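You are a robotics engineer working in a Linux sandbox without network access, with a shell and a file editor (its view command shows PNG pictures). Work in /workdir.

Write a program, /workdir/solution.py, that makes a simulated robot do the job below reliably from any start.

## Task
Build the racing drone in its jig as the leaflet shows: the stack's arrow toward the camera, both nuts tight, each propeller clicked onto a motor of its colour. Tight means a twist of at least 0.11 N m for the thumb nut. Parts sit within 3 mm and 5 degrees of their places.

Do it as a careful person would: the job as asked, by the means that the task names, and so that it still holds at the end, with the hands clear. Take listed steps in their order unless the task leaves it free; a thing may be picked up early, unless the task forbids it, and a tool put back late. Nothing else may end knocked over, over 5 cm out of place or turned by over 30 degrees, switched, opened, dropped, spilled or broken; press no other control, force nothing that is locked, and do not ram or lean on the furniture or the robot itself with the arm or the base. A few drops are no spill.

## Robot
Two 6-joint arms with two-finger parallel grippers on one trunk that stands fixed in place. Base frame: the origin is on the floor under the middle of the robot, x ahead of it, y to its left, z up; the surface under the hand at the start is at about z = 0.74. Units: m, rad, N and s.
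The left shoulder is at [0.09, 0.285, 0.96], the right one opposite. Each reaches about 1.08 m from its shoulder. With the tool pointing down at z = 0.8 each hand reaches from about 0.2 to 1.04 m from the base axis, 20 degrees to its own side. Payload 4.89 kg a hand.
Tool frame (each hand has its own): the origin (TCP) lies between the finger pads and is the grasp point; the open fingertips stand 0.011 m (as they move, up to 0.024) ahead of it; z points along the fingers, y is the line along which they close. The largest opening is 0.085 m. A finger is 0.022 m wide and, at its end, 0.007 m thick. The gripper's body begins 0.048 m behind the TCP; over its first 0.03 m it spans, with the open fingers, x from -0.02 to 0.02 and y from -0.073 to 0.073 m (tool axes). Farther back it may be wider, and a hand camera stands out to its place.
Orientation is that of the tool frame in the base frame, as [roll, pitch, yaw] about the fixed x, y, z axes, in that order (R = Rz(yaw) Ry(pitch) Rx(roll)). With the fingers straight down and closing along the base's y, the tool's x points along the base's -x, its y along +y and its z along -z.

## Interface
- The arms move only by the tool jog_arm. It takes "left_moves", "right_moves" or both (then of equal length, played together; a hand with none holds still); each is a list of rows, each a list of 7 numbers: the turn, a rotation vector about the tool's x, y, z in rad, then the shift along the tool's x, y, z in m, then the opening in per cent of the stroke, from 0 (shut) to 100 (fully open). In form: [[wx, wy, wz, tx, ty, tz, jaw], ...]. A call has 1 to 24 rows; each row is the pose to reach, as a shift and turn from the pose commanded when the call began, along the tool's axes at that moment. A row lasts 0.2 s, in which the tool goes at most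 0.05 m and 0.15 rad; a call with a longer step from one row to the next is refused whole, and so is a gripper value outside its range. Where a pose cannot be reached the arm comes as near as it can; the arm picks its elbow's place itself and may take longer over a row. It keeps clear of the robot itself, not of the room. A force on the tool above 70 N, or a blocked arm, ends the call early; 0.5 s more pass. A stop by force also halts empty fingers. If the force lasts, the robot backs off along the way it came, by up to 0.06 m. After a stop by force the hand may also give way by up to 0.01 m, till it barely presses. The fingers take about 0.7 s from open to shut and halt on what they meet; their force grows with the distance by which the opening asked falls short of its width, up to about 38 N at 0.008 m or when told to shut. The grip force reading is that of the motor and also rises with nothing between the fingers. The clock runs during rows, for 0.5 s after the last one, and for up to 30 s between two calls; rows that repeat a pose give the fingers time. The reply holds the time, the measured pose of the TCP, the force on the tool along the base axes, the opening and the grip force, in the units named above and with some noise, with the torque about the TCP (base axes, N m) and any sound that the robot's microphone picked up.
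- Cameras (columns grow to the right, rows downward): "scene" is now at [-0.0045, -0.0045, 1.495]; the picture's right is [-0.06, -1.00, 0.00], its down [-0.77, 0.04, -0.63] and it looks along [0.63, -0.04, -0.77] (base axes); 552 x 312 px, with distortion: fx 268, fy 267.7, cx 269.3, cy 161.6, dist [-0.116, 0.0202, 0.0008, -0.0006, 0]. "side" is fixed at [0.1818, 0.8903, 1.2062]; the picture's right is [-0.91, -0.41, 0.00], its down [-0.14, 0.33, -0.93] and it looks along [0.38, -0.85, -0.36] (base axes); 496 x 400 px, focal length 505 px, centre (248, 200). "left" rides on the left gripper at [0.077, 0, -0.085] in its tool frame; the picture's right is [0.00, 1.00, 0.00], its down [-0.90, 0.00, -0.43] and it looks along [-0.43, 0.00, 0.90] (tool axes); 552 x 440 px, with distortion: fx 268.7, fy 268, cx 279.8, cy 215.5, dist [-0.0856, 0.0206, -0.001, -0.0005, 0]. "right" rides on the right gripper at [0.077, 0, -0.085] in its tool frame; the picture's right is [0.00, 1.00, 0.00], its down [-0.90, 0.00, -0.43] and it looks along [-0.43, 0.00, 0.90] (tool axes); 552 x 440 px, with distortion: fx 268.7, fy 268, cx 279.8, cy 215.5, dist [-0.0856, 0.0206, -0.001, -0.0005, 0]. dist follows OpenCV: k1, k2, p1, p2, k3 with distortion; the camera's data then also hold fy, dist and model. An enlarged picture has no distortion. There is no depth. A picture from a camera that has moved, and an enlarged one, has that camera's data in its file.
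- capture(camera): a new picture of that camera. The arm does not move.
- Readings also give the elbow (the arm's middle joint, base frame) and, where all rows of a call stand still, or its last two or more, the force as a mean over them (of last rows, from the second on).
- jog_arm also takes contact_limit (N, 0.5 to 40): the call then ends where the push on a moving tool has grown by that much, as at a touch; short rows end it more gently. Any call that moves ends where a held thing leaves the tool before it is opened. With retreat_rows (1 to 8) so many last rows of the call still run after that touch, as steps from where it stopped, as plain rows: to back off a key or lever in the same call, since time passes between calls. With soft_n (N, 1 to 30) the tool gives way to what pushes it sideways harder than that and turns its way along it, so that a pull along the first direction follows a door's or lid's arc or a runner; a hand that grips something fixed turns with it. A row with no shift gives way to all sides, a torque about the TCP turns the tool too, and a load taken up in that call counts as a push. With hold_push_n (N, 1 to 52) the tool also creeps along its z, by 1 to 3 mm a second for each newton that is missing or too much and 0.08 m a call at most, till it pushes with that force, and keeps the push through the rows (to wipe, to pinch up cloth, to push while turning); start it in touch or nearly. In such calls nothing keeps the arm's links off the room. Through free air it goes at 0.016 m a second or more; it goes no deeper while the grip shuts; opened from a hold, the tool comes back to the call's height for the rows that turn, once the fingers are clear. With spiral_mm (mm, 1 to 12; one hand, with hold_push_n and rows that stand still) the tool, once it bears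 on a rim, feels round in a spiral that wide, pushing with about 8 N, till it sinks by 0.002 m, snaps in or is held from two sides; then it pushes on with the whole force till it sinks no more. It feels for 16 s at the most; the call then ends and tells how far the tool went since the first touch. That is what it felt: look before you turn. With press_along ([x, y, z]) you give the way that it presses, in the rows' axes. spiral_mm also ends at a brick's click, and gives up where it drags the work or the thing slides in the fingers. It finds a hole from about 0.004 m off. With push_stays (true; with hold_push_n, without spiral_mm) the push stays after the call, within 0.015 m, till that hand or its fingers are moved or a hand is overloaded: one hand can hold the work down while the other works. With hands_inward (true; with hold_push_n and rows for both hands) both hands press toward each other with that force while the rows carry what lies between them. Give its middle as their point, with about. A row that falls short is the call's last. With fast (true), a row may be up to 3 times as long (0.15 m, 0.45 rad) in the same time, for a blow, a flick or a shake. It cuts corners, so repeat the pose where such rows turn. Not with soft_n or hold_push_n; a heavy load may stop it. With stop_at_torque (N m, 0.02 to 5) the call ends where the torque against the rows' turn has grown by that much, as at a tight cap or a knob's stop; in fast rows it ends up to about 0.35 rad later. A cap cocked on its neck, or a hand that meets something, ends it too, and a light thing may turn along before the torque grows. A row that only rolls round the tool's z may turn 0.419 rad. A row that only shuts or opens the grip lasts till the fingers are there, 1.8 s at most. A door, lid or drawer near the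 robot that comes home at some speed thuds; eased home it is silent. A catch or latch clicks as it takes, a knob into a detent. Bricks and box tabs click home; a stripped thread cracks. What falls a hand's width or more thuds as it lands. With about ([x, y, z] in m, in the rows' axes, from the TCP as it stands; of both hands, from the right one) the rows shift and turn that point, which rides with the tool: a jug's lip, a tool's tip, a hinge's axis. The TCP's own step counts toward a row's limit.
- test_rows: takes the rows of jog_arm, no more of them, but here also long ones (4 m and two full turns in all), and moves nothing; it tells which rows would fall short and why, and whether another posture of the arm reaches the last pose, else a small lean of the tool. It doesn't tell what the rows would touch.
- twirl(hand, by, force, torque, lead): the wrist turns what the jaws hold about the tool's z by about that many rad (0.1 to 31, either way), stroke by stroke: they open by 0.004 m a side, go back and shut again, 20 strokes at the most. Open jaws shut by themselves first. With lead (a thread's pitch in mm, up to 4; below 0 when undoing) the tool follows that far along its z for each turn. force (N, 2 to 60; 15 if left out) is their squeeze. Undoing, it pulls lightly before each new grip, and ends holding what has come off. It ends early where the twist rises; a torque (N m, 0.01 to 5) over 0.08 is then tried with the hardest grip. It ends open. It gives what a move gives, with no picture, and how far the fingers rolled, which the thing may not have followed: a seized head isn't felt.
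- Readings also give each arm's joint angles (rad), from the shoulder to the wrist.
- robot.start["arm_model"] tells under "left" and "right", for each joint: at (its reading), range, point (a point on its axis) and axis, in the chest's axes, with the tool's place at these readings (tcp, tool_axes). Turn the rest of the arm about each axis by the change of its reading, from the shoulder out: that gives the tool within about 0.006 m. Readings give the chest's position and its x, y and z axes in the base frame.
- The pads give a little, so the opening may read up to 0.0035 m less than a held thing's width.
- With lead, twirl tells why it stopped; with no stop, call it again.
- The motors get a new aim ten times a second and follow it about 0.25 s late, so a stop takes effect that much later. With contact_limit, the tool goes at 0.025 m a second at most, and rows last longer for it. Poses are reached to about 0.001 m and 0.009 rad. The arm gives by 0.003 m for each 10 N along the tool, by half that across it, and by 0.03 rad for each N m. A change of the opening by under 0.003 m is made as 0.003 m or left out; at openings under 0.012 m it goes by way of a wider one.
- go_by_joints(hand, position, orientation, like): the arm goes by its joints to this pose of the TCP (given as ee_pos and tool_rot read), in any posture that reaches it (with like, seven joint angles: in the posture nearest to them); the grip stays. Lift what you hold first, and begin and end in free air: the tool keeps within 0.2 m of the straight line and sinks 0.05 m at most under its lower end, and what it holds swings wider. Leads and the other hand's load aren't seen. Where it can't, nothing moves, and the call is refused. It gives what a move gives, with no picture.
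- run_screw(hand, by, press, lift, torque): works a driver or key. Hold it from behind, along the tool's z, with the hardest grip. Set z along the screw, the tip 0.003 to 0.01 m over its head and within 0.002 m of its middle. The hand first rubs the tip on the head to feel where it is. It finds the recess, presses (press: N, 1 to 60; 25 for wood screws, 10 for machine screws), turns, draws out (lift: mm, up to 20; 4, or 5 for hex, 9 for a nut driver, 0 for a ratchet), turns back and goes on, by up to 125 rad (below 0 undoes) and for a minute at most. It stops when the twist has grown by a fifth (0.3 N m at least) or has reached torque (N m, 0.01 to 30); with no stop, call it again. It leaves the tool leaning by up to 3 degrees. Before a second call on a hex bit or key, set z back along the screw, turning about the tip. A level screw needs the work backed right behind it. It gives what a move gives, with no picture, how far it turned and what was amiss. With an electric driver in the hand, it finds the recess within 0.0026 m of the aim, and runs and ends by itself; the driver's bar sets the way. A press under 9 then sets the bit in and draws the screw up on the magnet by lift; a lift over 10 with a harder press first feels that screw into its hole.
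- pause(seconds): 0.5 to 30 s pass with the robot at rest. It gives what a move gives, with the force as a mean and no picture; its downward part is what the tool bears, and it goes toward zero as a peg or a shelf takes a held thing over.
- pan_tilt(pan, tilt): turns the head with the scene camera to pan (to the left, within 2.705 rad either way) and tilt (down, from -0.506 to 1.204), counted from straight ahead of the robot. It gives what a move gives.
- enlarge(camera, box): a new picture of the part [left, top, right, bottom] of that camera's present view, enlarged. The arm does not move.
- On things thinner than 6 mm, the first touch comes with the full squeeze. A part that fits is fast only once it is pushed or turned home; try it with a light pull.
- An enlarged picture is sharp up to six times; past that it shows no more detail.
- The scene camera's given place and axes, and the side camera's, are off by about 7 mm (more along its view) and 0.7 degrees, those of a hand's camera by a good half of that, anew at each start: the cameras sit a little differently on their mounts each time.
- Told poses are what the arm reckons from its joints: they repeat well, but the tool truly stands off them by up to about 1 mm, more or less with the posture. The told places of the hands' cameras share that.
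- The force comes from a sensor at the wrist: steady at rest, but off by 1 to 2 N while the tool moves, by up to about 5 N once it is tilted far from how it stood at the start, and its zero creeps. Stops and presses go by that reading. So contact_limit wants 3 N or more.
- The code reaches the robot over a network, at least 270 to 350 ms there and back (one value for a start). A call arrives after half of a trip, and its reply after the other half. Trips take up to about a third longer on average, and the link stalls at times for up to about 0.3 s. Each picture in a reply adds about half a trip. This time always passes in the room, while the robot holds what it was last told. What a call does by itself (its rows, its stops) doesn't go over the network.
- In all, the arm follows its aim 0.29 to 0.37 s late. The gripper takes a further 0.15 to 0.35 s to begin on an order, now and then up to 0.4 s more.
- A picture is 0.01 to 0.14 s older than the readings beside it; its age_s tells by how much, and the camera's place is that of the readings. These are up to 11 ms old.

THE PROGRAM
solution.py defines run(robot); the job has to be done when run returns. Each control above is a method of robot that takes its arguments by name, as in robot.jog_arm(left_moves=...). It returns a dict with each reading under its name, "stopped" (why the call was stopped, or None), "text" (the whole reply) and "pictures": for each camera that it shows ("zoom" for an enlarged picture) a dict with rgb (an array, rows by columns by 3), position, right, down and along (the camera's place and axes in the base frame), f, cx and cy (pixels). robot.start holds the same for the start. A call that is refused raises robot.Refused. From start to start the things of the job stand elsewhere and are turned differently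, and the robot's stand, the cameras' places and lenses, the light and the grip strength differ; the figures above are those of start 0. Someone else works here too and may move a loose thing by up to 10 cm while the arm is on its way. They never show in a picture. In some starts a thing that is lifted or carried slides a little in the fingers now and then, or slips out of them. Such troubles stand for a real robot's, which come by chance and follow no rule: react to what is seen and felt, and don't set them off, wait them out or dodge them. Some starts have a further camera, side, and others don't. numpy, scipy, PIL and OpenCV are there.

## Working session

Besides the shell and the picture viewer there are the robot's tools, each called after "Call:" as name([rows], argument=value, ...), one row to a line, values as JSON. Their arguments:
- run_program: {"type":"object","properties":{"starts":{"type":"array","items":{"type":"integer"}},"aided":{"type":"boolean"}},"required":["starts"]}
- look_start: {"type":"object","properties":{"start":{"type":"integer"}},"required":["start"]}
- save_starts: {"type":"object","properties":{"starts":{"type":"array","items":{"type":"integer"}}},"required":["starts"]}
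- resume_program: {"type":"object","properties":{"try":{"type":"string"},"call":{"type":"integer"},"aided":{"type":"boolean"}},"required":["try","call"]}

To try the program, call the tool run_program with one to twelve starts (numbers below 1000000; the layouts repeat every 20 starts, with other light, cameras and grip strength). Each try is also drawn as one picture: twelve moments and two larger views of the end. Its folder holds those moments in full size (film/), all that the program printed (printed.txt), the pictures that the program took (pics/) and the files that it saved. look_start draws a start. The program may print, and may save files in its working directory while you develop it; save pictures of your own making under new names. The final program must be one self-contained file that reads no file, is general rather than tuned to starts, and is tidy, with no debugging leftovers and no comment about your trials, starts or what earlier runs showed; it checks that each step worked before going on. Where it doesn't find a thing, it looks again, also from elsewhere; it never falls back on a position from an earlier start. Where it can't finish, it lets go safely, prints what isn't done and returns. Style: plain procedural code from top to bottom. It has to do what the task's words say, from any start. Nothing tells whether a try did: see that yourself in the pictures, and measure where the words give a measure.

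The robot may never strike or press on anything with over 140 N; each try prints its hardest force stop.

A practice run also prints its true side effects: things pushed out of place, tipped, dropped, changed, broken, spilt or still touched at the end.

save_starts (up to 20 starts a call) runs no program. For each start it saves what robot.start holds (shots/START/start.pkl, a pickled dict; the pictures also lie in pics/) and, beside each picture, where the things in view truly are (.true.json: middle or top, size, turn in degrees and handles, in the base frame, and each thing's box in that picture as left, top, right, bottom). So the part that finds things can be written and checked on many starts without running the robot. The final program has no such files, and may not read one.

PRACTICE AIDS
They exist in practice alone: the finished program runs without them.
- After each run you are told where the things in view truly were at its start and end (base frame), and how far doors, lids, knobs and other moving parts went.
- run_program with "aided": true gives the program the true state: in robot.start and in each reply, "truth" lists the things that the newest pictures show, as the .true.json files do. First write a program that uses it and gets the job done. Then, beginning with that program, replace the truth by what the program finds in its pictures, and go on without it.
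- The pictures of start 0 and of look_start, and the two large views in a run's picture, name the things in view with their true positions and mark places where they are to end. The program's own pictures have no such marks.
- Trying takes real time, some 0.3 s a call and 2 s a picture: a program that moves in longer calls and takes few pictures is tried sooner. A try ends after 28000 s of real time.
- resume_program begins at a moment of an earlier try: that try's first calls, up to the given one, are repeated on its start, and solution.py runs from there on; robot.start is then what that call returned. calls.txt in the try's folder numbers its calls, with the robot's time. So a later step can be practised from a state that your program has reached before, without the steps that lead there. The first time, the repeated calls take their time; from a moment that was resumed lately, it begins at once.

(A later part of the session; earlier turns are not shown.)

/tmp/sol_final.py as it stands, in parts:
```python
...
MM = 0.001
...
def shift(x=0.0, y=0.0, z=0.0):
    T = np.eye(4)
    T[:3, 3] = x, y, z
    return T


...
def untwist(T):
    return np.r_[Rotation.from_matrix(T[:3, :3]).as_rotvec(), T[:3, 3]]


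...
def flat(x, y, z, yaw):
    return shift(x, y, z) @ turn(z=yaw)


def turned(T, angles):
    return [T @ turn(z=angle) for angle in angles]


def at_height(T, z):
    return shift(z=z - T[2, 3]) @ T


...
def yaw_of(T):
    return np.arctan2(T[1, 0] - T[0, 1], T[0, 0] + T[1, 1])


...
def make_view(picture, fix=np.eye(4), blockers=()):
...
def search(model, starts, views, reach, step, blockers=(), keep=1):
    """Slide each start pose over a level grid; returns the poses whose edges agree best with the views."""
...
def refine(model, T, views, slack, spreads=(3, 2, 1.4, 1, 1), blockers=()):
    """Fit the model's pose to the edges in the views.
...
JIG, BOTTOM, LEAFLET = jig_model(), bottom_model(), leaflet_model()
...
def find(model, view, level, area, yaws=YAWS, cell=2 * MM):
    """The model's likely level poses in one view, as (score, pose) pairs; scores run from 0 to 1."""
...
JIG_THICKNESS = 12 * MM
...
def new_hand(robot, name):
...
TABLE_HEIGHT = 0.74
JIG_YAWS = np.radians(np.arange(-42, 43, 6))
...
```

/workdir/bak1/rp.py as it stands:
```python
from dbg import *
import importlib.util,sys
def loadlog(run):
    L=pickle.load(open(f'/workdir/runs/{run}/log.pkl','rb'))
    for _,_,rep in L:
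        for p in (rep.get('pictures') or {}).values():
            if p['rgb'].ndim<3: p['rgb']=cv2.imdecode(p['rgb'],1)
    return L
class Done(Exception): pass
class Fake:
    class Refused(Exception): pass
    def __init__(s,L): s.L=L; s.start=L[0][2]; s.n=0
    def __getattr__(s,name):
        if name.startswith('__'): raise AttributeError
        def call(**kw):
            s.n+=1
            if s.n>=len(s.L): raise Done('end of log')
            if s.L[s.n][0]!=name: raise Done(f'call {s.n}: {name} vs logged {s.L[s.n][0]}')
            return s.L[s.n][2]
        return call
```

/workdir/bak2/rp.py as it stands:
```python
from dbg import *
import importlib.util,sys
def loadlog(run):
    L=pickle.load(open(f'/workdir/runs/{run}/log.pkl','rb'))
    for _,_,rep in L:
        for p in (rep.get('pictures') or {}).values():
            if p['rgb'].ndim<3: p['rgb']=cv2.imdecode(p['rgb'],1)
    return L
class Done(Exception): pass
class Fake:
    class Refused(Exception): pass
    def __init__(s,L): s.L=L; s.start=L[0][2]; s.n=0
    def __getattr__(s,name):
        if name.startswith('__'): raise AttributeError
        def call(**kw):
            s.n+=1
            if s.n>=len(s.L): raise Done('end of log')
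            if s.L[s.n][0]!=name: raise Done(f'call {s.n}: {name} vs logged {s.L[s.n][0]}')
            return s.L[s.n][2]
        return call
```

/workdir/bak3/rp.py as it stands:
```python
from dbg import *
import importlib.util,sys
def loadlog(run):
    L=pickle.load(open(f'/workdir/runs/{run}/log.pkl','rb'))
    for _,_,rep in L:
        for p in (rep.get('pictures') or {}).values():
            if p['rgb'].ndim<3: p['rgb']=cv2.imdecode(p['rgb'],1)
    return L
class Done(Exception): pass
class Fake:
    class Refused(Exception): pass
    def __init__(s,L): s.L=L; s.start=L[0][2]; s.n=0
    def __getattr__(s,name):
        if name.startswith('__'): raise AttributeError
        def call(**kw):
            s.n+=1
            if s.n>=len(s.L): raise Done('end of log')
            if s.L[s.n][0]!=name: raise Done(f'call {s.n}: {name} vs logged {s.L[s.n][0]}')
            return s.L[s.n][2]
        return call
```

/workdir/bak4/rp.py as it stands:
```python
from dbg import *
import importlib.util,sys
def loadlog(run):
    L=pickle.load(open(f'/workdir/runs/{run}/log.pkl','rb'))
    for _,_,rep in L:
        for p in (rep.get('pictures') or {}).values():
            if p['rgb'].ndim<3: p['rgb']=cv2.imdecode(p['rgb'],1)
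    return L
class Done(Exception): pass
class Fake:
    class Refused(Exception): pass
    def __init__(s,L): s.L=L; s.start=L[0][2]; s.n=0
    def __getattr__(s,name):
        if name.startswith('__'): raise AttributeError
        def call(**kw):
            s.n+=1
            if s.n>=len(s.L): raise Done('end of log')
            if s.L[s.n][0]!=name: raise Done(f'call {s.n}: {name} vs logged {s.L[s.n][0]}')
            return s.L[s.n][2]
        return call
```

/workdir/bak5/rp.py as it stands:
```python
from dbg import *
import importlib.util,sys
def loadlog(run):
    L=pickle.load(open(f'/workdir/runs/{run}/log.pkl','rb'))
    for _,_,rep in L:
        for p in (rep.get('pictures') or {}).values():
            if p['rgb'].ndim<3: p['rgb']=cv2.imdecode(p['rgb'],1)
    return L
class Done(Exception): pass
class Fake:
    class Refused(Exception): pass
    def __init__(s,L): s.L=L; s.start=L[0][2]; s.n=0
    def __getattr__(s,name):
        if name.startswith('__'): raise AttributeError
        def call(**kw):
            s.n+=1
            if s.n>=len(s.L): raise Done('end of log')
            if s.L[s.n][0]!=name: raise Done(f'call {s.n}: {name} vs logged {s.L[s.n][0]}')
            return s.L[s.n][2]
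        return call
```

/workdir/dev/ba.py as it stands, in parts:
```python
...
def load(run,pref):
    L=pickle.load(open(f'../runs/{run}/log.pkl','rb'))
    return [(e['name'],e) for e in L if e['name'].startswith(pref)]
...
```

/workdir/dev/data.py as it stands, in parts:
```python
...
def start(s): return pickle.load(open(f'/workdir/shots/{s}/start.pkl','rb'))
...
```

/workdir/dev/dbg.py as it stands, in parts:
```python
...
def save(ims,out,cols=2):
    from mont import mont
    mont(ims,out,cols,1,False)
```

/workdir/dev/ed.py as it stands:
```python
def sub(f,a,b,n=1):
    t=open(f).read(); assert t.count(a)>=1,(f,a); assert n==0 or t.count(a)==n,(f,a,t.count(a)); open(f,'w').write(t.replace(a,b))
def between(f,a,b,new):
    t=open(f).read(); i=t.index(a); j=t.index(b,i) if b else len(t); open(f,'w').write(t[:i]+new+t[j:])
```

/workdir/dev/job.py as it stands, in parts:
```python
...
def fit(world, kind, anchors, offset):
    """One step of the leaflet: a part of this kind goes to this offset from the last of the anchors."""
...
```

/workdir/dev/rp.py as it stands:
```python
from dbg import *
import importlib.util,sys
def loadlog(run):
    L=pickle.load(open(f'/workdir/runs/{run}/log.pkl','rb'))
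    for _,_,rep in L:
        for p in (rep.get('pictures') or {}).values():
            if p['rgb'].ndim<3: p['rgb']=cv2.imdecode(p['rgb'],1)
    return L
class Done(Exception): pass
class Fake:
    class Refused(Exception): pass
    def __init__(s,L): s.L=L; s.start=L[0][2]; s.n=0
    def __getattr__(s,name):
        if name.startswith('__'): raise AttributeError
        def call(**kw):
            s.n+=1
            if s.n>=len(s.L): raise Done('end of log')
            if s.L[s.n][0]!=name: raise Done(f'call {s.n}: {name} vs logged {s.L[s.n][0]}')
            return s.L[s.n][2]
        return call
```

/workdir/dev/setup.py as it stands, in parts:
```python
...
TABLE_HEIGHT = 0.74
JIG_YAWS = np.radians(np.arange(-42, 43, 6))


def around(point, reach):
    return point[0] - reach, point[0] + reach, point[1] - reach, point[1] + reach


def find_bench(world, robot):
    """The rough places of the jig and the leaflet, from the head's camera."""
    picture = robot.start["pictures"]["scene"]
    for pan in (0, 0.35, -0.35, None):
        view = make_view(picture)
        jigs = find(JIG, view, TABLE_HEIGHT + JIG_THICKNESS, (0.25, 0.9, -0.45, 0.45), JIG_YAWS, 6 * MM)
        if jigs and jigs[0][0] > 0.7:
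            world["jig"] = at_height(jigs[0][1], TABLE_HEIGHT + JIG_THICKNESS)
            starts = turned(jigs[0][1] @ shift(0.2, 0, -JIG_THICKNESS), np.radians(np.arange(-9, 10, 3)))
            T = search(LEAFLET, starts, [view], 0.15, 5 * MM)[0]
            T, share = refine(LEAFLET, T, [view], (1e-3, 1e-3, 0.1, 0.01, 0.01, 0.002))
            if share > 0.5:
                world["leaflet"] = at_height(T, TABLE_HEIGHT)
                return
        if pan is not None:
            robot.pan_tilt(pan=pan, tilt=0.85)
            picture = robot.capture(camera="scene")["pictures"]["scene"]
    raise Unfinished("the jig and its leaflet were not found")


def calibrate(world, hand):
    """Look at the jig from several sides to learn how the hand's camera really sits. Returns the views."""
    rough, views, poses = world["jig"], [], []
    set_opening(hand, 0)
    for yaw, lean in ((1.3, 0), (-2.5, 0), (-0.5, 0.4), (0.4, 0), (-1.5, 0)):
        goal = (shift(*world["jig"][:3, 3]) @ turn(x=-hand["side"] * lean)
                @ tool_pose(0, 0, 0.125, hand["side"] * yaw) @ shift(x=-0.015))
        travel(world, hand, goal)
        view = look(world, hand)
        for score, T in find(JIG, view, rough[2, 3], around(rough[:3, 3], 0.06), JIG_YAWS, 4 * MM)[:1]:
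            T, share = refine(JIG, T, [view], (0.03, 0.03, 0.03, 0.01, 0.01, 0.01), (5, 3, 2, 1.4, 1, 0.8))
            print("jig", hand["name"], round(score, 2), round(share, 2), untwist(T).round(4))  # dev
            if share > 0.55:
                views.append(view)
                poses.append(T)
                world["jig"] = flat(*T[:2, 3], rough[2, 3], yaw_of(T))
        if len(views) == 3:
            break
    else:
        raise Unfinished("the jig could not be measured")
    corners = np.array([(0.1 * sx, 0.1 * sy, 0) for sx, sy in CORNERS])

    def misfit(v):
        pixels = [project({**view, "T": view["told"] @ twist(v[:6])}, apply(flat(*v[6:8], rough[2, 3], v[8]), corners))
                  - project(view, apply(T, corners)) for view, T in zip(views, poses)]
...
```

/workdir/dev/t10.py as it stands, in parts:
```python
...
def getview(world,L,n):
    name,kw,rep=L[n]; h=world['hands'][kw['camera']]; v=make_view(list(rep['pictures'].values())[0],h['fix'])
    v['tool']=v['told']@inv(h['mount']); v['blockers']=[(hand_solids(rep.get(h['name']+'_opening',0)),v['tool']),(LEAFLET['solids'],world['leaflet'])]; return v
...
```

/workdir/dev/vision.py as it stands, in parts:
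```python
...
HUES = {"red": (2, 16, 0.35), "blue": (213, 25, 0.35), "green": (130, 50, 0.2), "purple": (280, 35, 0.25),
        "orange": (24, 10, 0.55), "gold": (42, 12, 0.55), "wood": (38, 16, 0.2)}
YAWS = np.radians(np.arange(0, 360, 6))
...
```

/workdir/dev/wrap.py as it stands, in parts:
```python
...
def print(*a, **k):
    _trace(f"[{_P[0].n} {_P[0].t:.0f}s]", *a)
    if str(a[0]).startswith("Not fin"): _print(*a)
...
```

```bash
cd /workdir/dev; cat > t16.py <<'EOF'
from t10 import *
import glob,pickle
for s in list(range(1000,1080))+[70,30,50]:
    st=pickle.load(open(f'/workdir/shots/{s}/start.pkl','rb'))
    view=make_view(st['pictures']['scene'])
    jigs=find(JIG, view, TABLE_HEIGHT + JIG_THICKNESS, (0.25, 0.9, -0.45, 0.45), JIG_YAWS, 6 * MM)
    if not jigs: print(s,'NONE'); continue
    J=jigs[0][1]
    starts = turned(J @ shift(0.2, 0, -JIG_THICKNESS), np.radians(np.arange(-9, 10, 3)))
    T = search(LEAFLET, starts, [view], 0.15, 5 * MM)[0]
    T, share = refine(LEAFLET, T, [view], (1e-3, 1e-3, 0.1, 0.01, 0.01, 0.002))
    print(s,s%20,[round(float(a),2) for a,_ in jigs[:3]],J[:2,3].round(3),round(yaw_of(J),3),'leaf',round(share,2),(T[:2,3]-J[:2,3]).round(3),round(yaw_of(T),3),'side' in st['pictures'])
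EOF
python3 t16.py | sort -k2,2n -s
```

```text
1000 0 [0.88, 0.57, 0.5] [0.616 0.004] -0.015 leaf 0.82 [0.192 0.078] -0.03 True
1020 0 [0.89, 0.6, 0.51] [0.628 0.019] 0.015 leaf 0.71 [0.191 0.084] -0.003 True
1040 0 [0.81, 0.52, 0.47] [0.637 0.008] -0.005 leaf 0.61 [0.193 0.084] -0.023 True
1060 0 [0.86, 0.52, 0.5] [0.657 0.004] -0.002 leaf 0.68 [0.2   0.087] -0.023 True
1001 1 [0.89, 0.56, 0.55] [0.472 0.012] -0.001 leaf 0.77 [0.177 0.042] -0.002 True
1021 1 [0.89, 0.56, 0.56] [0.469 0.022] -0.003 leaf 0.8 [0.177 0.042] -0.012 True
1041 1 [0.9, 0.54, 0.54] [0.476 0.019] -0.004 leaf 0.77 [0.177 0.042] -0.012 True
1061 1 [0.87, 0.51, 0.51] [0.495 0.011] 0.0 leaf 0.82 [0.176 0.043] 0.001 True
1002 2 [0.86, 0.58, 0.52] [ 0.571 -0.152] -0.007 leaf 0.84 [0.19  0.065] 0.019 True
1022 2 [0.88, 0.57, 0.51] [ 0.575 -0.135] -0.016 leaf 0.83 [0.193 0.065] -0.003 True
1042 2 [0.87, 0.56, 0.51] [ 0.567 -0.126] -0.005 leaf 0.83 [0.191 0.065] 0.028 True
1062 2 [0.86, 0.57, 0.52] [ 0.575 -0.134] 0.0 leaf 0.82 [0.191 0.066] 0.026 True
1003 3 [0.86, 0.58, 0.51] [ 0.583 -0.074] 0.013 leaf 0.74 [0.194 0.076] 0.029 True
1023 3 [0.88, 0.51, 0.5] [ 0.561 -0.087] 0.007 leaf 0.78 [0.193 0.075] 0.023 True
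1043 3 [0.88, 0.6, 0.55] [ 0.582 -0.092] 0.006 leaf 0.82 [0.193 0.075] 0.03 True
1063 3 [0.88, 0.54, 0.5] [ 0.586 -0.077] 0.009 leaf 0.75 [0.192 0.076] 0.021 True
1004 4 [0.87, 0.54, 0.51] [ 0.518 -0.021] 0.007 leaf 0.65 [0.164 0.1  ] -0.048 True
1024 4 [0.88, 0.57, 0.53] [ 0.532 -0.03 ] -0.002 leaf 0.67 [0.166 0.099] -0.052 True
1044 4 [0.88, 0.55, 0.54] [ 0.531 -0.02 ] 0.002 leaf 0.8 [0.165 0.101] -0.047 True
1064 4 [0.92, 0.51, 0.5] [ 0.533 -0.046] -0.001 leaf 0.75 [0.164 0.099] -0.043 True
1005 5 [0.9, 0.53, 0.52] [ 0.481 -0.084] -0.003 leaf 0.8 [0.144 0.045] -0.023 True
1025 5 [0.82, 0.51, 0.44] [ 0.483 -0.089] -0.009 leaf 0.68 [0.145 0.049] -0.033 True
1045 5 [0.89, 0.57, 0.54] [ 0.472 -0.088] -0.016 leaf 0.83 [0.144 0.044] -0.035 True
1065 5 [0.91, 0.56, 0.55] [ 0.488 -0.082] 0.002 leaf 0.77 [0.142 0.046] -0.017 True
1006 6 [0.88, 0.54, 0.51] [ 0.537 -0.036] -0.003 leaf 0.82 [0.198 0.033] 0.008 True
1026 6 [0.89, 0.59, 0.51] [ 0.53  -0.037] -0.011 leaf 0.84 [0.199 0.031] -0.005 True
1046 6 [0.9, 0.56, 0.52] [ 0.531 -0.046] -0.011 leaf 0.71 [0.198 0.031] 0.002 True
1066 6 [0.76, 0.48, 0.42] [ 0.51  -0.024] -0.004 leaf 0.73 [0.198 0.038] -0.012 True
1007 7 [0.88, 0.55, 0.53] [ 0.472 -0.028] -0.002 leaf 0.77 [0.193 0.049] -0.005 True
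1027 7 [0.89, 0.51, 0.51] [ 0.479 -0.036] 0.007 leaf 0.77 [0.194 0.05 ] 0.004 True
1047 7 [0.89, 0.57, 0.52] [ 0.479 -0.032] 0.003 leaf 0.67 [0.197 0.055] -0.005 True
1067 7 [0.91, 0.53, 0.52] [ 0.479 -0.022] 0.01 leaf 0.8 [0.191 0.052] 0.009 True
1008 8 [0.89, 0.57, 0.54] [ 0.53  -0.073] -0.001 leaf 0.84 [0.202 0.053] -0.001 True
1028 8 [0.91, 0.54, 0.53] [ 0.526 -0.076] 0.004 leaf 0.77 [0.199 0.055] 0.003 True
1048 8 [0.89, 0.56, 0.54] [ 0.527 -0.088] 0.007 leaf 0.86 [0.199 0.055] 0.021 True
1068 8 [0.87, 0.51, 0.49] [ 0.527 -0.095] -0.011 leaf 0.74 [0.2   0.051] -0.004 True
1009 9 [0.88, 0.55, 0.51] [ 0.471 -0.094] -0.002 leaf 0.83 [ 0.2   -0.003] 0.01 True
1029 9 [0.89, 0.55, 0.52] [ 0.475 -0.074] 0.004 leaf 0.85 [ 0.201 -0.001] 0.006 True
1049 9 [0.9, 0.55, 0.5] [ 0.479 -0.089] -0.006 leaf 0.81 [ 0.2   -0.004] 0.004 True
1069 9 [0.91, 0.52, 0.49] [ 0.473 -0.095] -0.007 leaf 0.79 [ 0.201 -0.003] -0.006 True
1010 10 [0.83, 0.55, 0.53] [ 0.595 -0.126] 0.006 leaf 0.69 [0.175 0.051] -0.008 True
1030 10 [0.84, 0.53, 0.52] [ 0.575 -0.133] 0.007 leaf 0.84 [0.169 0.055] 0.003 True
1050 10 [0.87, 0.54, 0.54] [ 0.581 -0.152] -0.002 leaf 0.79 [0.17  0.054] -0.002 True
1070 10 [0.86, 0.57, 0.53] [ 0.588 -0.136] 0.008 leaf 0.73 [0.17  0.053] 0.007 True
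70 10 [0.85, 0.53, 0.53] [ 0.581 -0.144] 0.005 leaf 0.75 [0.169 0.053] 0.004 True
30 10 [0.84, 0.58, 0.53] [ 0.588 -0.132] -0.002 leaf 0.59 [0.146 0.057] -0.043 True
50 10 [0.87, 0.53, 0.51] [ 0.582 -0.115] 0.011 leaf 0.8 [0.169 0.055] -0.007 True
1011 11 [0.92, 0.53, 0.51] [0.579 0.012] 0.011 leaf 0.64 [0.195 0.055] 0.009 True
1031 11 [0.89, 0.56, 0.52] [0.57  0.016] -0.004 leaf 0.73 [0.192 0.049] -0.011 True
1051 11 [0.89, 0.55, 0.52] [0.569 0.005] -0.002 leaf 0.82 [0.193 0.049] 0.003 True
1071 11 [0.9, 0.56, 0.54] [0.576 0.015] -0.01 leaf 0.8 [0.193 0.048] -0.004 True
1012 12 [0.87, 0.55, 0.5] [ 0.471 -0.078] -0.003 leaf 0.79 [0.202 0.027] -0.011 True
1032 12 [0.87, 0.54, 0.52] [ 0.476 -0.09 ] 0.007 leaf 0.67 [0.204 0.033] 0.004 True
1052 12 [0.91, 0.51, 0.5] [ 0.478 -0.095] -0.012 leaf 0.76 [0.202 0.025] -0.013 True
1072 12 [0.9, 0.54, 0.51] [ 0.473 -0.09 ] -0.016 leaf 0.75 [0.203 0.024] -0.013 True
1013 13 [0.68, 0.32, 0.32] [ 0.433 -0.136] 0.011 leaf 0.53 [0.194 0.056] 0.01 True
1033 13 [0.86, 0.54, 0.43] [ 0.426 -0.136] 0.001 leaf 0.75 [0.192 0.05 ] 0.006 True
1053 13 [0.92, 0.57, 0.45] [ 0.415 -0.139] -0.003 leaf 0.77 [0.194 0.046] 0.02 True
1073 13 [0.93, 0.55, 0.54] [ 0.436 -0.141] -0.003 leaf 0.82 [0.193 0.049] -0.005 True
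1014 14 [0.9, 0.53, 0.52] [ 0.468 -0.085] -0.021 leaf 0.77 [0.194 0.044] -0.042 True
1034 14 [0.9, 0.56, 0.53] [ 0.474 -0.082] 0.013 leaf 0.73 [0.193 0.051] 0.016 True
1054 14 [0.91, 0.56, 0.55] [ 0.473 -0.085] 0.007 leaf 0.83 [0.192 0.051] -0.004 True
1074 14 [0.9, 0.56, 0.53] [ 0.468 -0.095] -0.007 leaf 0.83 [0.194 0.046] -0.015 True
1015 15 [0.9, 0.59, 0.53] [0.523 0.018] 0.003 leaf 0.83 [0.196 0.035] -0.002 True
1035 15 [0.86, 0.55, 0.47] [0.507 0.011] -0.005 leaf 0.87 [0.193 0.033] -0.014 True
1055 15 [0.85, 0.51, 0.45] [0.515 0.004] -0.005 leaf 0.74 [0.195 0.033] -0.022 True
1075 15 [0.87, 0.57, 0.5] [0.534 0.005] -0.001 leaf 0.74 [0.197 0.034] -0.013 True
1016 16 [0.91, 0.55, 0.52] [0.582 0.017] -0.004 leaf 0.79 [0.177 0.068] 0.02 True
1036 16 [0.87, 0.56, 0.54] [0.584 0.018] 0.001 leaf 0.79 [0.176 0.069] 0.022 True
1056 16 [0.88, 0.58, 0.54] [0.585 0.015] 0.002 leaf 0.82 [0.177 0.069] 0.028 True
1076 16 [0.88, 0.57, 0.55] [0.564 0.024] 0.011 leaf 0.81 [0.175 0.071] 0.027 True
1017 17 [0.9, 0.58, 0.51] [ 0.478 -0.001] -0.007 leaf 0.8 [0.196 0.035] 0.028 True
1037 17 [0.93, 0.58, 0.54] [0.48  0.026] 0.01 leaf 0.87 [0.196 0.04 ] 0.028 True
1057 17 [0.92, 0.56, 0.53] [0.485 0.015] 0.001 leaf 0.86 [0.196 0.039] 0.023 True
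1077 17 [0.93, 0.58, 0.52] [0.48  0.009] -0.002 leaf 0.82 [0.196 0.037] 0.027 True
1018 18 [0.9, 0.57, 0.54] [ 0.52  -0.037] -0.0 leaf 0.83 [0.174 0.046] 0.002 True
1038 18 [0.89, 0.57, 0.56] [ 0.533 -0.041] -0.001 leaf 0.84 [0.171 0.046] -0.004 True
1058 18 [0.86, 0.53, 0.52] [ 0.518 -0.035] 0.01 leaf 0.74 [0.172 0.048] -0.005 True
1078 18 [0.93, 0.53, 0.5] [ 0.541 -0.05 ] -0.01 leaf 0.87 [0.175 0.045] -0.01 True
1019 19 [0.92, 0.5, 0.48] [0.413 0.02 ] 0.002 leaf 0.74 [0.179 0.104] -0.04 True
1039 19 [0.95, 0.57, 0.51] [0.433 0.027] 0.01 leaf 0.78 [0.18  0.106] -0.034 True
1059 19 [0.91, 0.51, 0.49] [0.417 0.019] 0.01 leaf 0.8 [0.178 0.106] -0.026 True
1079 19 [0.9, 0.57, 0.52] [0.434 0.001] -0.01 leaf 0.83 [0.183 0.102] -0.052 True
```

```bash
cd /workdir/dev; python3 - <<'EOF'
from rp import *
ims=[pickle.load(open(f'/workdir/shots/{s}/start.pkl','rb'))['pictures']['scene']['rgb'] for s in (1013,1066,30,1040)]
save(ims,'/tmp/m1.png',2)
EOF
```

```text
(no output)
```

View /tmp/m1.png

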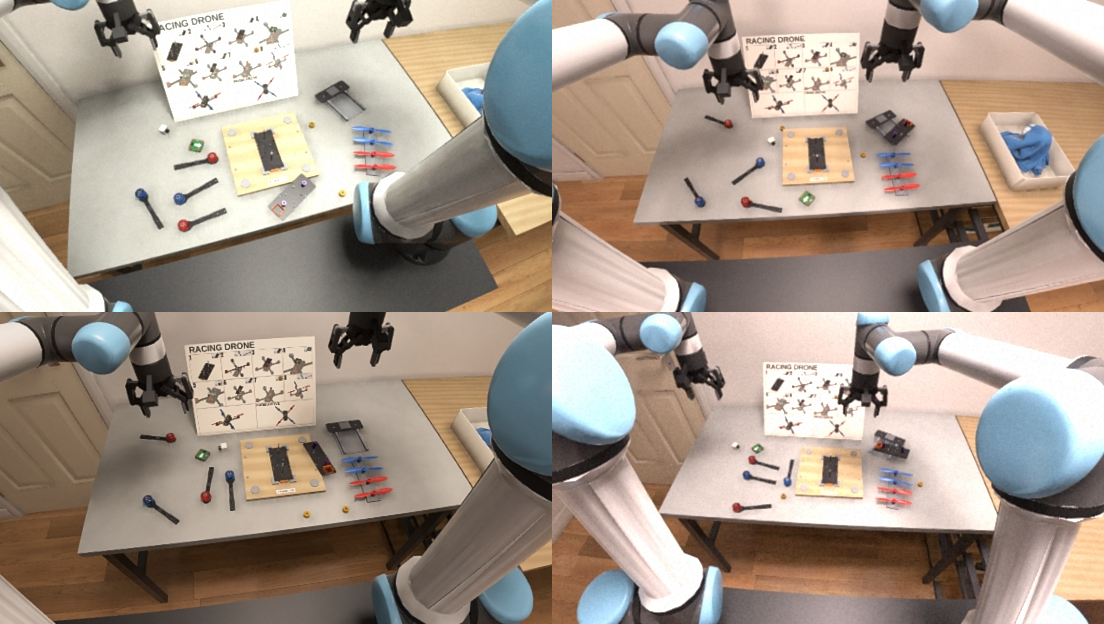

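```bash
cd /workdir/dev; python3 - <<'EOF'
from ed import *
sub('vision.py','"wood": (38, 16, 0.2)','"wood": (42, 22, 0.2)')
sub('setup.py','''        if jigs and jigs[0][0] > 0.7:
            world["jig"] = at_height(jigs[0][1], TABLE_HEIGHT + JIG_THICKNESS)
            starts = turned(jigs[0][1] @ shift(0.2, 0, -JIG_THICKNESS), np.radians(np.arange(-9, 10, 3)))
            T = search(LEAFLET, starts, [view], 0.15, 5 * MM)[0]
            T, share = refine(LEAFLET, T, [view], (1e-3, 1e-3, 0.1, 0.01, 0.01, 0.002))
            if share > 0.5:
''','''        scores = [score for score, _ in jigs] + [0, 0]
        if scores[0] > max(0.6, scores[1] + 0.12):
            world["jig"] = at_height(jigs[0][1], TABLE_HEIGHT + JIG_THICKNESS)
            starts = [T for rise in CAMERA_RISES
                      for T in turned(jigs[0][1] @ shift(0.2, 0, rise - JIG_THICKNESS), np.radians(np.arange(-9, 10, 3)))]
            T, share = max((refine(LEAFLET, T, [view], (1e-3, 1e-3, 0.1, 0.01, 0.01, 0.002))
                            for T in search(LEAFLET, starts, [view], 0.15, 5 * MM, keep=5)), key=lambda fit: fit[1])
            if share > 0.45:
''')
sub('setup.py','''JIG_YAWS = np.radians(np.arange(-42, 43, 6))
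''','''JIG_YAWS = np.radians(np.arange(-42, 43, 6))
CAMERA_RISES = np.array([0, -7, 7, -14, 14]) * MM
''')
sub('setup.py','''def calibrate(world, hand):''','''def measure_jig(view, rough):
    """The jig's pose as a camera of unknown true place shows it, and the share of its edges that were found."""
    best = rough, 0.0
    for rise in CAMERA_RISES:
        for _, T in find(JIG, view, rough[2, 3] + rise, around(rough[:3, 3], 0.06), JIG_YAWS, 4 * MM)[:1]:
            best = max(best, refine(JIG, T, [view], (0.03, 0.03, 0.03, 0.01, 0.01, 0.01), (5, 3, 2, 1.4, 1, 0.8)),
                       key=lambda fit: fit[1])
    return best


def calibrate(world, hand):''')
between('setup.py','''        for score, T in find(JIG, view, rough[2, 3]''','''        if len(views) == 3:''','''        T, share = measure_jig(view, rough)
        print("jig", hand["name"], round(share, 2), untwist(T).round(4))  # dev
        if share > 0.55:
            views.append(view)
            poses.append(T)
            world["jig"] = flat(*T[:2, 3], rough[2, 3], yaw_of(T))
''')
EOF
cat ed.py; sed -n 10,62p setup.py
cat > t16.py <<'EOF'
from t10 import *
import glob,pickle
class R:
    def pan_tilt(s,**k): raise Done('pan')
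for s in list(range(1000,1080))+[70,30,50]:
    r=R(); r.start=pickle.load(open(f'/workdir/shots/{s}/start.pkl','rb')); w={}
    view=make_view(r.start['pictures']['scene'])
    jigs=find(JIG, view, TABLE_HEIGHT + JIG_THICKNESS, (0.25, 0.9, -0.45, 0.45), JIG_YAWS, 6 * MM)
    t=time.time()
    try: find_bench(w,r)
    except Done: print(s,s%20,'FAIL'); continue
    J,T=w['jig'],w['leaflet']
    print(s,s%20,[round(float(a),2) for a,_ in jigs[:2]],((T[:2,3]-J[:2,3])*1000).round(),round(yaw_of(T)-yaw_of(J),3),round(time.time()-t,1))
EOF
python3 t16.py | sort -k2,2n -s | paste - - 
```

```text
def sub(f,a,b,n=1):
    t=open(f).read(); assert t.count(a)>=1,(f,a); assert n==0 or t.count(a)==n,(f,a,t.count(a)); open(f,'w').write(t.replace(a,b))
def between(f,a,b,new):
    t=open(f).read(); i=t.index(a); j=t.index(b,i) if b else len(t); open(f,'w').write(t[:i]+new+t[j:])
def around(point, reach):
    return point[0] - reach, point[0] + reach, point[1] - reach, point[1] + reach


def find_bench(world, robot):
    """The rough places of the jig and the leaflet, from the head's camera."""
    picture = robot.start["pictures"]["scene"]
    for pan in (0, 0.35, -0.35, None):
        view = make_view(picture)
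        jigs = find(JIG, view, TABLE_HEIGHT + JIG_THICKNESS, (0.25, 0.9, -0.45, 0.45), JIG_YAWS, 6 * MM)
        scores = [score for score, _ in jigs] + [0, 0]
        if scores[0] > max(0.6, scores[1] + 0.12):
            world["jig"] = at_height(jigs[0][1], TABLE_HEIGHT + JIG_THICKNESS)
            starts = [T for rise in CAMERA_RISES
                      for T in turned(jigs[0][1] @ shift(0.2, 0, rise - JIG_THICKNESS), np.radians(np.arange(-9, 10, 3)))]
            T, share = max((refine(LEAFLET, T, [view], (1e-3, 1e-3, 0.1, 0.01, 0.01, 0.002))
                            for T in search(LEAFLET, starts, [view], 0.15, 5 * MM, keep=5)), key=lambda fit: fit[1])
            if share > 0.45:
                world["leaflet"] = at_height(T, TABLE_HEIGHT)
                return
        if pan is not None:
            robot.pan_tilt(pan=pan, tilt=0.85)
            picture = robot.capture(camera="scene")["pictures"]["scene"]
    raise Unfinished("the jig and its leaflet were not found")


def measure_jig(view, rough):
    """The jig's pose as a camera of unknown true place shows it, and the share of its edges that were found."""
    best = rough, 0.0
    for rise in CAMERA_RISES:
        for _, T in find(JIG, view, rough[2, 3] + rise, around(rough[:3, 3], 0.06), JIG_YAWS, 4 * MM)[:1]:
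            best = max(best, refine(JIG, T, [view], (0.03, 0.03, 0.03, 0.01, 0.01, 0.01), (5, 3, 2, 1.4, 1, 0.8)),
                       key=lambda fit: fit[1])
    return best


def calibrate(world, hand):
    """Look at the jig from several sides to learn how the hand's camera really sits. Returns the views."""
    rough, views, poses = world["jig"], [], []
    set_opening(hand, 0)
    for yaw, lean in ((1.3, 0), (-2.5, 0), (-0.5, 0.4), (0.4, 0), (-1.5, 0)):
        goal = (shift(*world["jig"][:3, 3]) @ turn(x=-hand["side"] * lean)
                @ tool_pose(0, 0, 0.125, hand["side"] * yaw) @ shift(x=-0.015))
        travel(world, hand, goal)
        view = look(world, hand)
        T, share = measure_jig(view, rough)
        print("jig", hand["name"], round(share, 2), untwist(T).round(4))  # dev
        if share > 0.55:
            views.append(view)
            poses.append(T)
            world["jig"] = flat(*T[:2, 3], rough[2, 3], yaw_of(T))
        if len(views) == 3:
            break
1000 0 [0.88, 0.57] [186.  78.] -0.027 3.0	1020 0 [0.89, 0.6] [185.  84.] -0.037 3.6
1040 0 [0.81, 0.5] [178.  81.] -0.033 3.3	1060 0 [0.86, 0.52] [186.  82.] -0.014 3.4
1001 1 [0.9, 0.56] [172.  42.] -0.017 2.7	1021 1 [0.89, 0.56] [180.  42.] -0.01 3.5
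1041 1 [0.9, 0.54] [177.  42.] -0.007 2.9	1061 1 [0.88, 0.51] [173.  42.] 0.003 3.4
1002 2 [0.87, 0.58] [186.  65.] 0.031 3.0	1022 2 [0.88, 0.57] [189.  64.] 0.021 3.8
1042 2 [0.87, 0.56] [199.  66.] 0.01 2.5	1062 2 [0.86, 0.57] [195.  66.] 0.023 3.3
1003 3 [0.86, 0.58] [194.  76.] 0.016 2.7	1023 3 [0.88, 0.51] [189.  75.] 0.023 3.6
1043 3 [0.89, 0.6] [184.  75.] 0.025 2.4	1063 3 [0.88, 0.54] [182.  78.] 0.011 3.1
1004 4 [0.88, 0.53] [156.  97.] -0.064 3.0	1024 4 [0.88, 0.57] [153.  95.] -0.05 4.1
1044 4 [0.88, 0.55] [156. 101.] -0.068 2.2	1064 4 [0.92, 0.51] [164.  99.] -0.042 3.3
1005 5 [0.9, 0.53] [144.  45.] -0.02 3.0	1025 5 [0.84, 0.51] [140.  47.] -0.022 3.2
1045 5 [0.89, 0.57] [144.  44.] -0.018 2.2	1065 5 [0.92, 0.57] [132.  45.] -0.028 3.0
1006 6 [0.88, 0.54] [191.  32.] 0.019 3.3	1026 6 [0.89, 0.59] [197.  31.] 0.004 3.4
1046 6 [0.9, 0.56] [186.  34.] 0.01 3.0	1066 6 [0.77, 0.48] [204.  35.] -0.001 3.2
1007 7 [0.88, 0.55] [189.  50.] -0.025 2.8	1027 7 [0.9, 0.52] [197.  50.] -0.002 3.2
1047 7 [0.89, 0.57] [189.  52.] -0.003 3.2	1067 7 [0.91, 0.53] [191.  52.] -0.001 3.1
1008 8 [0.89, 0.57] [199.  54.] -0.012 3.1	1028 8 [0.91, 0.54] [199.  55.] -0.001 3.2
1048 8 [0.89, 0.56] [191.  54.] 0.01 3.3	1068 8 [0.87, 0.51] [200.  51.] 0.007 2.9
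1009 9 [0.88, 0.55] [200.  -3.] 0.012 2.9	1029 9 [0.9, 0.53] [204.  -1.] -0.001 4.3
1049 9 [0.9, 0.55] [204.  -3.] 0.007 3.3	1069 9 [0.91, 0.53] [201.  -3.] 0.0 2.9
1010 10 [0.83, 0.55] [160.  55.] -0.007 2.9	1030 10 [0.84, 0.53] [160.  54.] -0.002 3.9
1050 10 [0.87, 0.54] [161.  52.] 0.012 3.2	1070 10 [0.86, 0.56] [160.  54.] 0.016 3.4
70 10 [0.85, 0.54] [158.  56.] 0.002 3.5	30 10 [0.84, 0.58] [165.  53.] -0.008 3.6
50 10 [0.87, 0.53] [165.  55.] -0.006 3.5	1011 11 [0.93, 0.53] [188.  52.] 0.004 2.6
1031 11 [0.89, 0.56] [187.  49.] -0.025 3.9	1051 11 [0.89, 0.54] [188.  50.] -0.011 3.0
1071 11 [0.9, 0.56] [184.  48.] -0.011 3.1	1012 12 [0.88, 0.56] [202.  27.] -0.008 3.1
1032 12 [0.87, 0.54] [198.  31.] -0.001 3.3	1052 12 [0.91, 0.52] [202.  25.] -0.001 3.3
1072 12 [0.9, 0.54] [203.  24.] 0.003 3.2	1013 13 [0.76, 0.45] [187.  53.] -0.001 2.7
1033 13 [0.87, 0.54] [192.  50.] 0.006 2.9	1053 13 [0.92, 0.57] [196.  48.] -0.003 3.3
1073 13 [0.93, 0.54] [189.  50.] 0.001 3.2	1014 14 [0.9, 0.53] [186.  45.] -0.007 3.0
1034 14 [0.9, 0.56] [190.  50.] 0.015 3.4	1054 14 [0.91, 0.56] [189.  50.] -0.009 3.0
1074 14 [0.9, 0.56] [197.  47.] -0.014 3.4	1015 15 [0.9, 0.59] [198.  35.] -0.001 2.9
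1035 15 [0.86, 0.55] [197.  34.] -0.01 3.3	1055 15 [0.85, 0.51] [199.  32.] -0.014 3.1
1075 15 [0.87, 0.57] [201.  33.] -0.003 3.6	1016 16 [0.91, 0.55] [173.  69.] 0.004 2.8
1036 16 [0.87, 0.56] [171.  68.] 0.018 3.0	1056 16 [0.88, 0.58] [172.  70.] 0.012 3.2
1076 16 [0.88, 0.57] [166.  71.] -0.007 3.6	1017 17 [0.9, 0.58] [196.  35.] 0.034 2.9
1037 17 [0.93, 0.58] [196.  40.] 0.018 2.8	1057 17 [0.93, 0.56] [196.  39.] 0.022 3.0
1077 17 [0.93, 0.58] [196.  37.] 0.029 3.6	1018 18 [0.9, 0.57] [177.  46.] 0.001 3.0
1038 18 [0.89, 0.57] [166.  46.] 0.003 2.8	1058 18 [0.86, 0.53] [168.  48.] -0.028 3.3
1078 18 [0.93, 0.53] [175.  45.] 0.001 3.2	1019 19 [0.92, 0.5] [179. 104.] -0.043 4.2
1039 19 [0.95, 0.57] [180. 106.] -0.045 3.1	1059 19 [0.91, 0.51] [178. 106.] -0.037 3.2
1079 19 [0.9, 0.57] [186. 102.] -0.04 3.2	
```

```bash
cd /workdir/dev; python3 - <<'EOF'
from ed import *
sub('setup.py','''            starts = [T for rise in CAMERA_RISES
                      for T in turned(jigs[0][1] @ shift(0.2, 0, rise - JIG_THICKNESS), np.radians(np.arange(-9, 10, 3)))]
''','''            starts = turned(jigs[0][1] @ shift(0.2, 0, -JIG_THICKNESS), np.radians(np.arange(-9, 10, 1.5)))
''')
EOF
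python3 t16.py | sort -k2,2n -s | awk '{printf "%s %s %s%s%s%s %s|", $1,$2,$5,$6,$7,$8,$9; if (NR%4==0) print ""}'
cat > t17.py <<'EOF'
from t10 import *
import glob,os
for run in sorted(os.listdir('/workdir/runs')):
    if not run.startswith(('019','016')): continue
    L=loadlog(run); r=Fake(L); world={"hands": {name: new_hand(r, name) for name in ("left", "right")},'parts':[],'stands':[],'bumps':0}
    find_bench(world,r); out=[]
    for l in open(f'/workdir/runs/{run}/trace.txt'):
        if '] jig ' in l:
            n=int(l[1:].split()[0]); t=time.time(); v=getview(world,L,n); T,sh=measure_jig(v,world['jig']); out.append(f"{l.split()[5]}>{sh:.2f}")
    print(run,' '.join(out),round(time.time()-t,1))
EOF
python3 t17.py
```

```text
1000 0 [192.78.]-0.0151.8 |1020 0 [191.84.]-0.0182.1 |1040 0 [193.84.]-0.0181.7 |1060 0 [201.88.]-0.0231.7 |
1001 1 [177.42.]-0.0011.9 |1021 1 [177.42.]-0.012.0 |1041 1 [177.42.]-0.0071.8 |1061 1 [176.43.]0.0011.9 |
1002 2 [190.65.]0.0261.9 |1022 2 [193.65.]0.0131.6 |1042 2 [191.65.]0.0331.7 |1062 2 [191.66.]0.0261.9 |
1003 3 [194.76.]0.0151.8 |1023 3 [192.75.]0.0171.9 |1043 3 [193.75.]0.0242.1 |1063 3 [193.76.]0.0111.9 |
1004 4 [164.100.]-0.0561.7 |1024 4 [166.99.]-0.0491.9 |1044 4 [165.101.]-0.0492.0 |1064 4 [164.99.]-0.0421.9 |
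1005 5 [144.45.]-0.0231.8 |1025 5 [145.48.]-0.0231.9 |1045 5 [144.44.]-0.0181.9 |1065 5 [142.46.]-0.0192.2 |
1006 6 [198.32.]0.0131.8 |1026 6 [199.31.]0.0062.1 |1046 6 [199.31.]0.0121.9 |1066 6 [198.38.]-0.0081.9 |
1007 7 [193.49.]-0.0032.1 |1027 7 [194.50.]-0.0012.0 |1047 7 [197.56.]-0.0111.9 |1067 7 [191.52.]-0.0011.8 |
1008 8 [202.53.]-0.0011.7 |1028 8 [199.55.]-0.0011.9 |1048 8 [199.55.]0.0142.0 |1068 8 [200.51.]0.0072.0 |
1009 9 [200.-3.]0.0111.9 |1029 9 [201.-1.]0.0031.7 |1049 9 [200.-4.]0.011.8 |1069 9 [201.-3.]0.01.9 |
1010 10 [175.51.]-0.0141.8 |1030 10 [169.55.]-0.0031.9 |1050 10 [170.53.]0.01.9 |1070 10 [170.53.]-0.0011.9 |
70 10 [170.52.]0.0022.0 |30 10 [174.50.]-0.0112.2 |50 10 [169.55.]-0.0181.8 |1011 11 [196.56.]-0.0041.9 |
1031 11 [193.49.]-0.0072.0 |1051 11 [193.49.]0.0042.0 |1071 11 [193.48.]0.0061.8 |1012 12 [202.27.]-0.0082.2 |
1032 12 [204.33.]-0.0031.9 |1052 12 [202.25.]-0.0021.9 |1072 12 [203.24.]0.0021.8 |1013 13 [174.53.]0.0022.2 |
1033 13 [192.50.]0.0061.9 |1053 13 [193.46.]0.0251.8 |1073 13 [192.50.]-0.0041.6 |1014 14 [194.44.]-0.0211.8 |
1034 14 [193.51.]0.01.7 |1054 14 [192.51.]-0.011.8 |1074 14 [194.46.]-0.0092.0 |1015 15 [196.35.]-0.0042.1 |
1035 15 [193.33.]-0.0091.8 |1055 15 [195.33.]-0.0181.9 |1075 15 [197.34.]-0.0131.8 |1016 16 [177.68.]0.0242.2 |
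1036 16 [176.69.]0.022.1 |1056 16 [177.69.]0.0252.2 |1076 16 [175.71.]0.0172.0 |1017 17 [196.35.]0.0341.9 |
1037 17 [196.40.]0.0181.9 |1057 17 [196.39.]0.0212.1 |1077 17 [196.37.]0.0291.8 |1018 18 [174.46.]0.0022.1 |
1038 18 [172.46.]-0.0011.9 |1058 18 [172.48.]-0.0161.9 |1078 18 [175.45.]0.01.9 |1019 19 [179.104.]-0.0431.6 |
1039 19 [180.106.]-0.0452.0 |1059 19 [179.106.]-0.0362.0 |1079 19 [183.102.]-0.0411.7 |
Still running in the background as job /tmp/bash_jobs.1000/600d1015253c (pid 9476).
```

```bash
cd /workdir/dev; cat seek.py
```

```text
from setup import *
# ---------------------------------------------------------------- finding a loose part again

SURE_SCORE = 0.78
MOST_CLOSE_LOOKS = 20
STEEP = [(0.45, 0), (-0.45, 0), (0, 0.45), (0, -0.45), (0.85, 0), (-0.85, 0)]


def go_and_watch(world, hand, target, yaw, aside=0.0):
    """Go where the target shows in front of the fingers, at this yaw if it can be had; returns whether the hand got there."""
    options = []
    for change in np.radians(np.arange(-160, 181, 20)):
        for back in (0, 0.015, 0.03, 0.05, 0.07, 0.09):
            T = tool_pose(*target[:2], cruising_height(world, hand), yaw + change) @ shift(-back, aside)
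            if abs(wrist_angle(hand, T)) < WRIST_RANGE:
                options.append((abs(change) + 20 * abs(back - 0.03) + 150 * max(0, crowding(hand, T) - 0.01), T))
    for _, T in sorted(options, key=lambda option: option[0]):
        if leaflet_room(world, apply(T, hand_points(0.07)[::5])) > 0.01:
            return travel(world, hand, T) in (None, "out of reach")
    return False


def look_twice(world, hand, target, yaw, points=None):
    """Views of the target from two places a little to either side, as far as the hand can get there."""
    return [look(world, hand, points, 15 * MM) for aside in (0.03, -0.03) if go_and_watch(world, hand, target, yaw, aside)]


def solid_blockers(world, part):
    """What may hide a loose part: the jig and all that is built in it."""
    return obstacles(world)[:1] + [(other["model"]["solids"], other["T"]) for other in world["parts"]
                                   if other["placed"] and other is not part]


def track(world, part, view):
    """Update the pose of a part that still lies as it did; returns whether it does."""
    T, share = measure(part["model"], turned(part["T"], (0, -0.04, 0.04)), [view], 5 * MM,
                       (2e-3, 2e-3, 0.05, 0.005, 0.005, 0.1 * MM), solid_blockers(world, part))
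    score = np.sqrt(share * colour_score(part["model"], T, view))
    print("track", part["kind"], round(score, 2), round(share, 2), untwist(T).round(4))  # dev
    if score > SURE_SCORE:
        part["T"] = T
    return score > SURE_SCORE


def mask_twins(world, part, view):
    """Keep the other parts of this one's colour, whose places are known, from showing that colour in the view."""
    colour, mask = part["model"]["spots"][0][0], np.ones(view["rgb"].shape[:2], np.float32)
    for other in lying_parts(world):
        for its_colour, points in other["model"]["spots"][:1]:
            if its_colour == colour and other is not part and other["sure"]:
                for point in apply(other["T"], points):
                    radius = 8 * MM * view["K"][0, 0] / np.linalg.norm(point - view["T"][:3, 3])
                    cv2.circle(mask, np.clip(project(view, point), -999, 9999).round().astype(int).tolist(), round(radius), 0, -1)
    view["masks"] = {colour: mask}


def hunches(world, part, views, area, rises, least=0.0):
    """Rough poses at which the part's colours show in all the views, best first."""
    for view in views:
        mask_twins(world, part, view)
    found = [(np.mean([colour_score(guise, T, view) for view in views]), T) for guise in guises(part) for height in rises
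             for T in candidates(guise, views[0], table_level(world) + height, area, least=0.3)]
    return distinct(part, [T for score, T in sorted(found, key=lambda item: -item[0]) if score > least], 0.014)


def pose_score(world, part, T, share, views):
    """How sure a fit is. It has to be in sight and rest on something; the fewer colours bear it out, the more doubt."""
    floating = (lowest_of(part, T) > table_level(world) + 0.022
                and clearance(outline(part, T), obstacles(world, part)) > 6 * MM)
    if floating or np.mean([in_sight(part["model"], T, view) for view in views]) < 0.5:
        return 0.0
    spots = spots_at(part, T)
    doubt = 0.02 * (tilt_of(T) > 0.6) + 0.12 * (part["sort"] == "camera" and len(spots) < 3)
    return np.sqrt(share * np.mean([colour_score({"spots": spots}, T, view) for view in views])) - doubt


def fit_freely(world, part, hunch, views, tilts):
    """Try every way in which the part may lie near this rough pose, tilted by these rolls and pitches.

    Returns (score, pose) pairs.
    """
    model, blockers, fits = part["model"], solid_blockers(world, part), []
    to_core, eye = shift(*np.multiply(part["core"], -MM)), views[0]["T"][:3, 3]
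    slack = (0.1, 0.1, 0.1, 0.005, 0.005, 0.005)
    yaws = YAWS[::2] if part["sort"] in ("camera", "nut", "stack") else np.arange(-0.4, 0.41, 0.05)
    for lie in lies_of(part):
        for tilt in tilts:
            starts = [flat(*core_of(part, hunch), yaw_of(hunch) + yaw) @ turn(*tilt) @ lie @ to_core for yaw in yaws]
            for T in search(model, starts, views[:1], 8 * MM, 1.6 * MM, blockers, keep=2 if len(tilts) == 1 else 1):
                centre = core_of(part, T)
                starts = [shift(*centre + (eye - centre) * rise / (eye - centre)[2]) @ turn(roll, pitch) @ shift(*-centre) @ T
                          for rise in np.arange(-9, 10, 3) * MM for roll in (0, -0.16, 0.16) for pitch in (0, -0.16, 0.16)]
                fits += [refine(model, S, views, slack, blockers=blockers)
                         for S in search(model, starts, views, 3 * MM, 1.5 * MM, blockers, keep=2)]
    fits.sort(key=lambda fit: -pose_score(world, part, *fit, views))
    best = [refine(model, T, views, slack, blockers=blockers) for T, _ in fits[:4]]
    return [(pose_score(world, part, T, share, views), T) for T, share in best]


def lacks_marks(part, views):
    """Whether the marks of the part's upper side are missing where they should show."""
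    marks = UPPER_MARKS.get(part["sort"])
    if marks is None or max(in_sight(marks, part["T"], view) for view in views) < 0.5:
        return False
    print("marks", measure(marks, [part["T"]], views, 1.5 * MM, (1e-3, 1e-3, 0.01, MM, MM, MM))[1])  # dev
    return measure(marks, [part["T"]], views, 1.5 * MM, (1e-3, 1e-3, 0.01, MM, MM, MM))[1] < 0.3


def locate(world, part, views, target):
    """Update the part's pose from two views of the target's surroundings; returns whether it shows there."""
    if len(views) < 2:
        return False
    fits, rough = [(0, None)], hunches(world, part, views, around(target, 0.09), np.arange(0, 0.06, 0.008))
    for tilts, most, low, high in (([(0, 0)], 3, 0, 0.86), (STEEP, 2, 0.45, SURE_SCORE)):
        for hunch in rough[:most]:
            for side, model in enumerate([part["model"]] + UNDERSIDES.get(part["sort"], [])):
                if low <= max(score for score, _ in fits) < high - 0.06 * side:
                    fits += [(score - 0.06 * side, T) for score, T in fit_freely(world, {**part, "model": model}, hunch, views, tilts)]
    score, T = max(fits, key=lambda fit: fit[0])
    print("locate", part["kind"], sorted(round(float(s), 2) for s, _ in fits)[-4:], T is None or untwist(T).round(4))  # dev
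    if score < 0.7:
        return False
    if tilt_of(T) < (0.4 if part["sort"] == "nut" else 0.03):
        T = flat(*T[:3, 3], yaw_of(T))
    height = lowest_of(part, T) - table_level(world)
    if height < 2 * MM:
        sight = np.mean([view["T"][:3, 3] for view in views], axis=0) - core_of(part, T)
        T = shift(*-height * sight / sight[2]) @ T
    part.update(T=T, sure=True, fresh=True)
    part["upside down"] = lacks_marks(part, views)
    return True


def middle_of(part):
    points = outline(part, part["T"])
    return (points.min(0) + points.max(0)) / 2


def seek(world, part):
    """Look for a part that is not where it was: first round that place, then over the whole bench."""
    places = [(name, place) for place in SWEEP for name in world["hands"]]
    if part["T"] is not None:
        x, y, _ = apply(inv(world["jig"]), middle_of(part))
        name = "left" if y > 0 else "right"
        near = [(name, (min(x + dx, 0.15), abs(y) + dy)) for dx, dy in ((0, 0), (0.1, 0.06), (-0.07, -0.06))]
        places = near + sorted(places, key=lambda item: item[0] != name)
    tried = []
    for name, place in places:
        hand = use(world, name)
        view = sweep(world, hand, [place])[0]
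        poses = hunches(world, part, [view], seen_area(world, view, table_level(world)), (0.003, 0.018), 0.5)[:3]
        if not tried and part["T"] is not None:
            poses.insert(1, part["T"])
        for T in poses:
            target = middle_of({**part, "T": T})
            visits = sum(np.linalg.norm(target - old) < 0.03 for old in tried)
            if visits < 2 and len(tried) < MOST_CLOSE_LOOKS:
                tried.append(target)
                if locate(world, part, look_twice(world, hand, target, 1.5 * hand["side"] * visits), target):
                    return
    raise OutOfReach(f"the {part['kind']} was not found")
```

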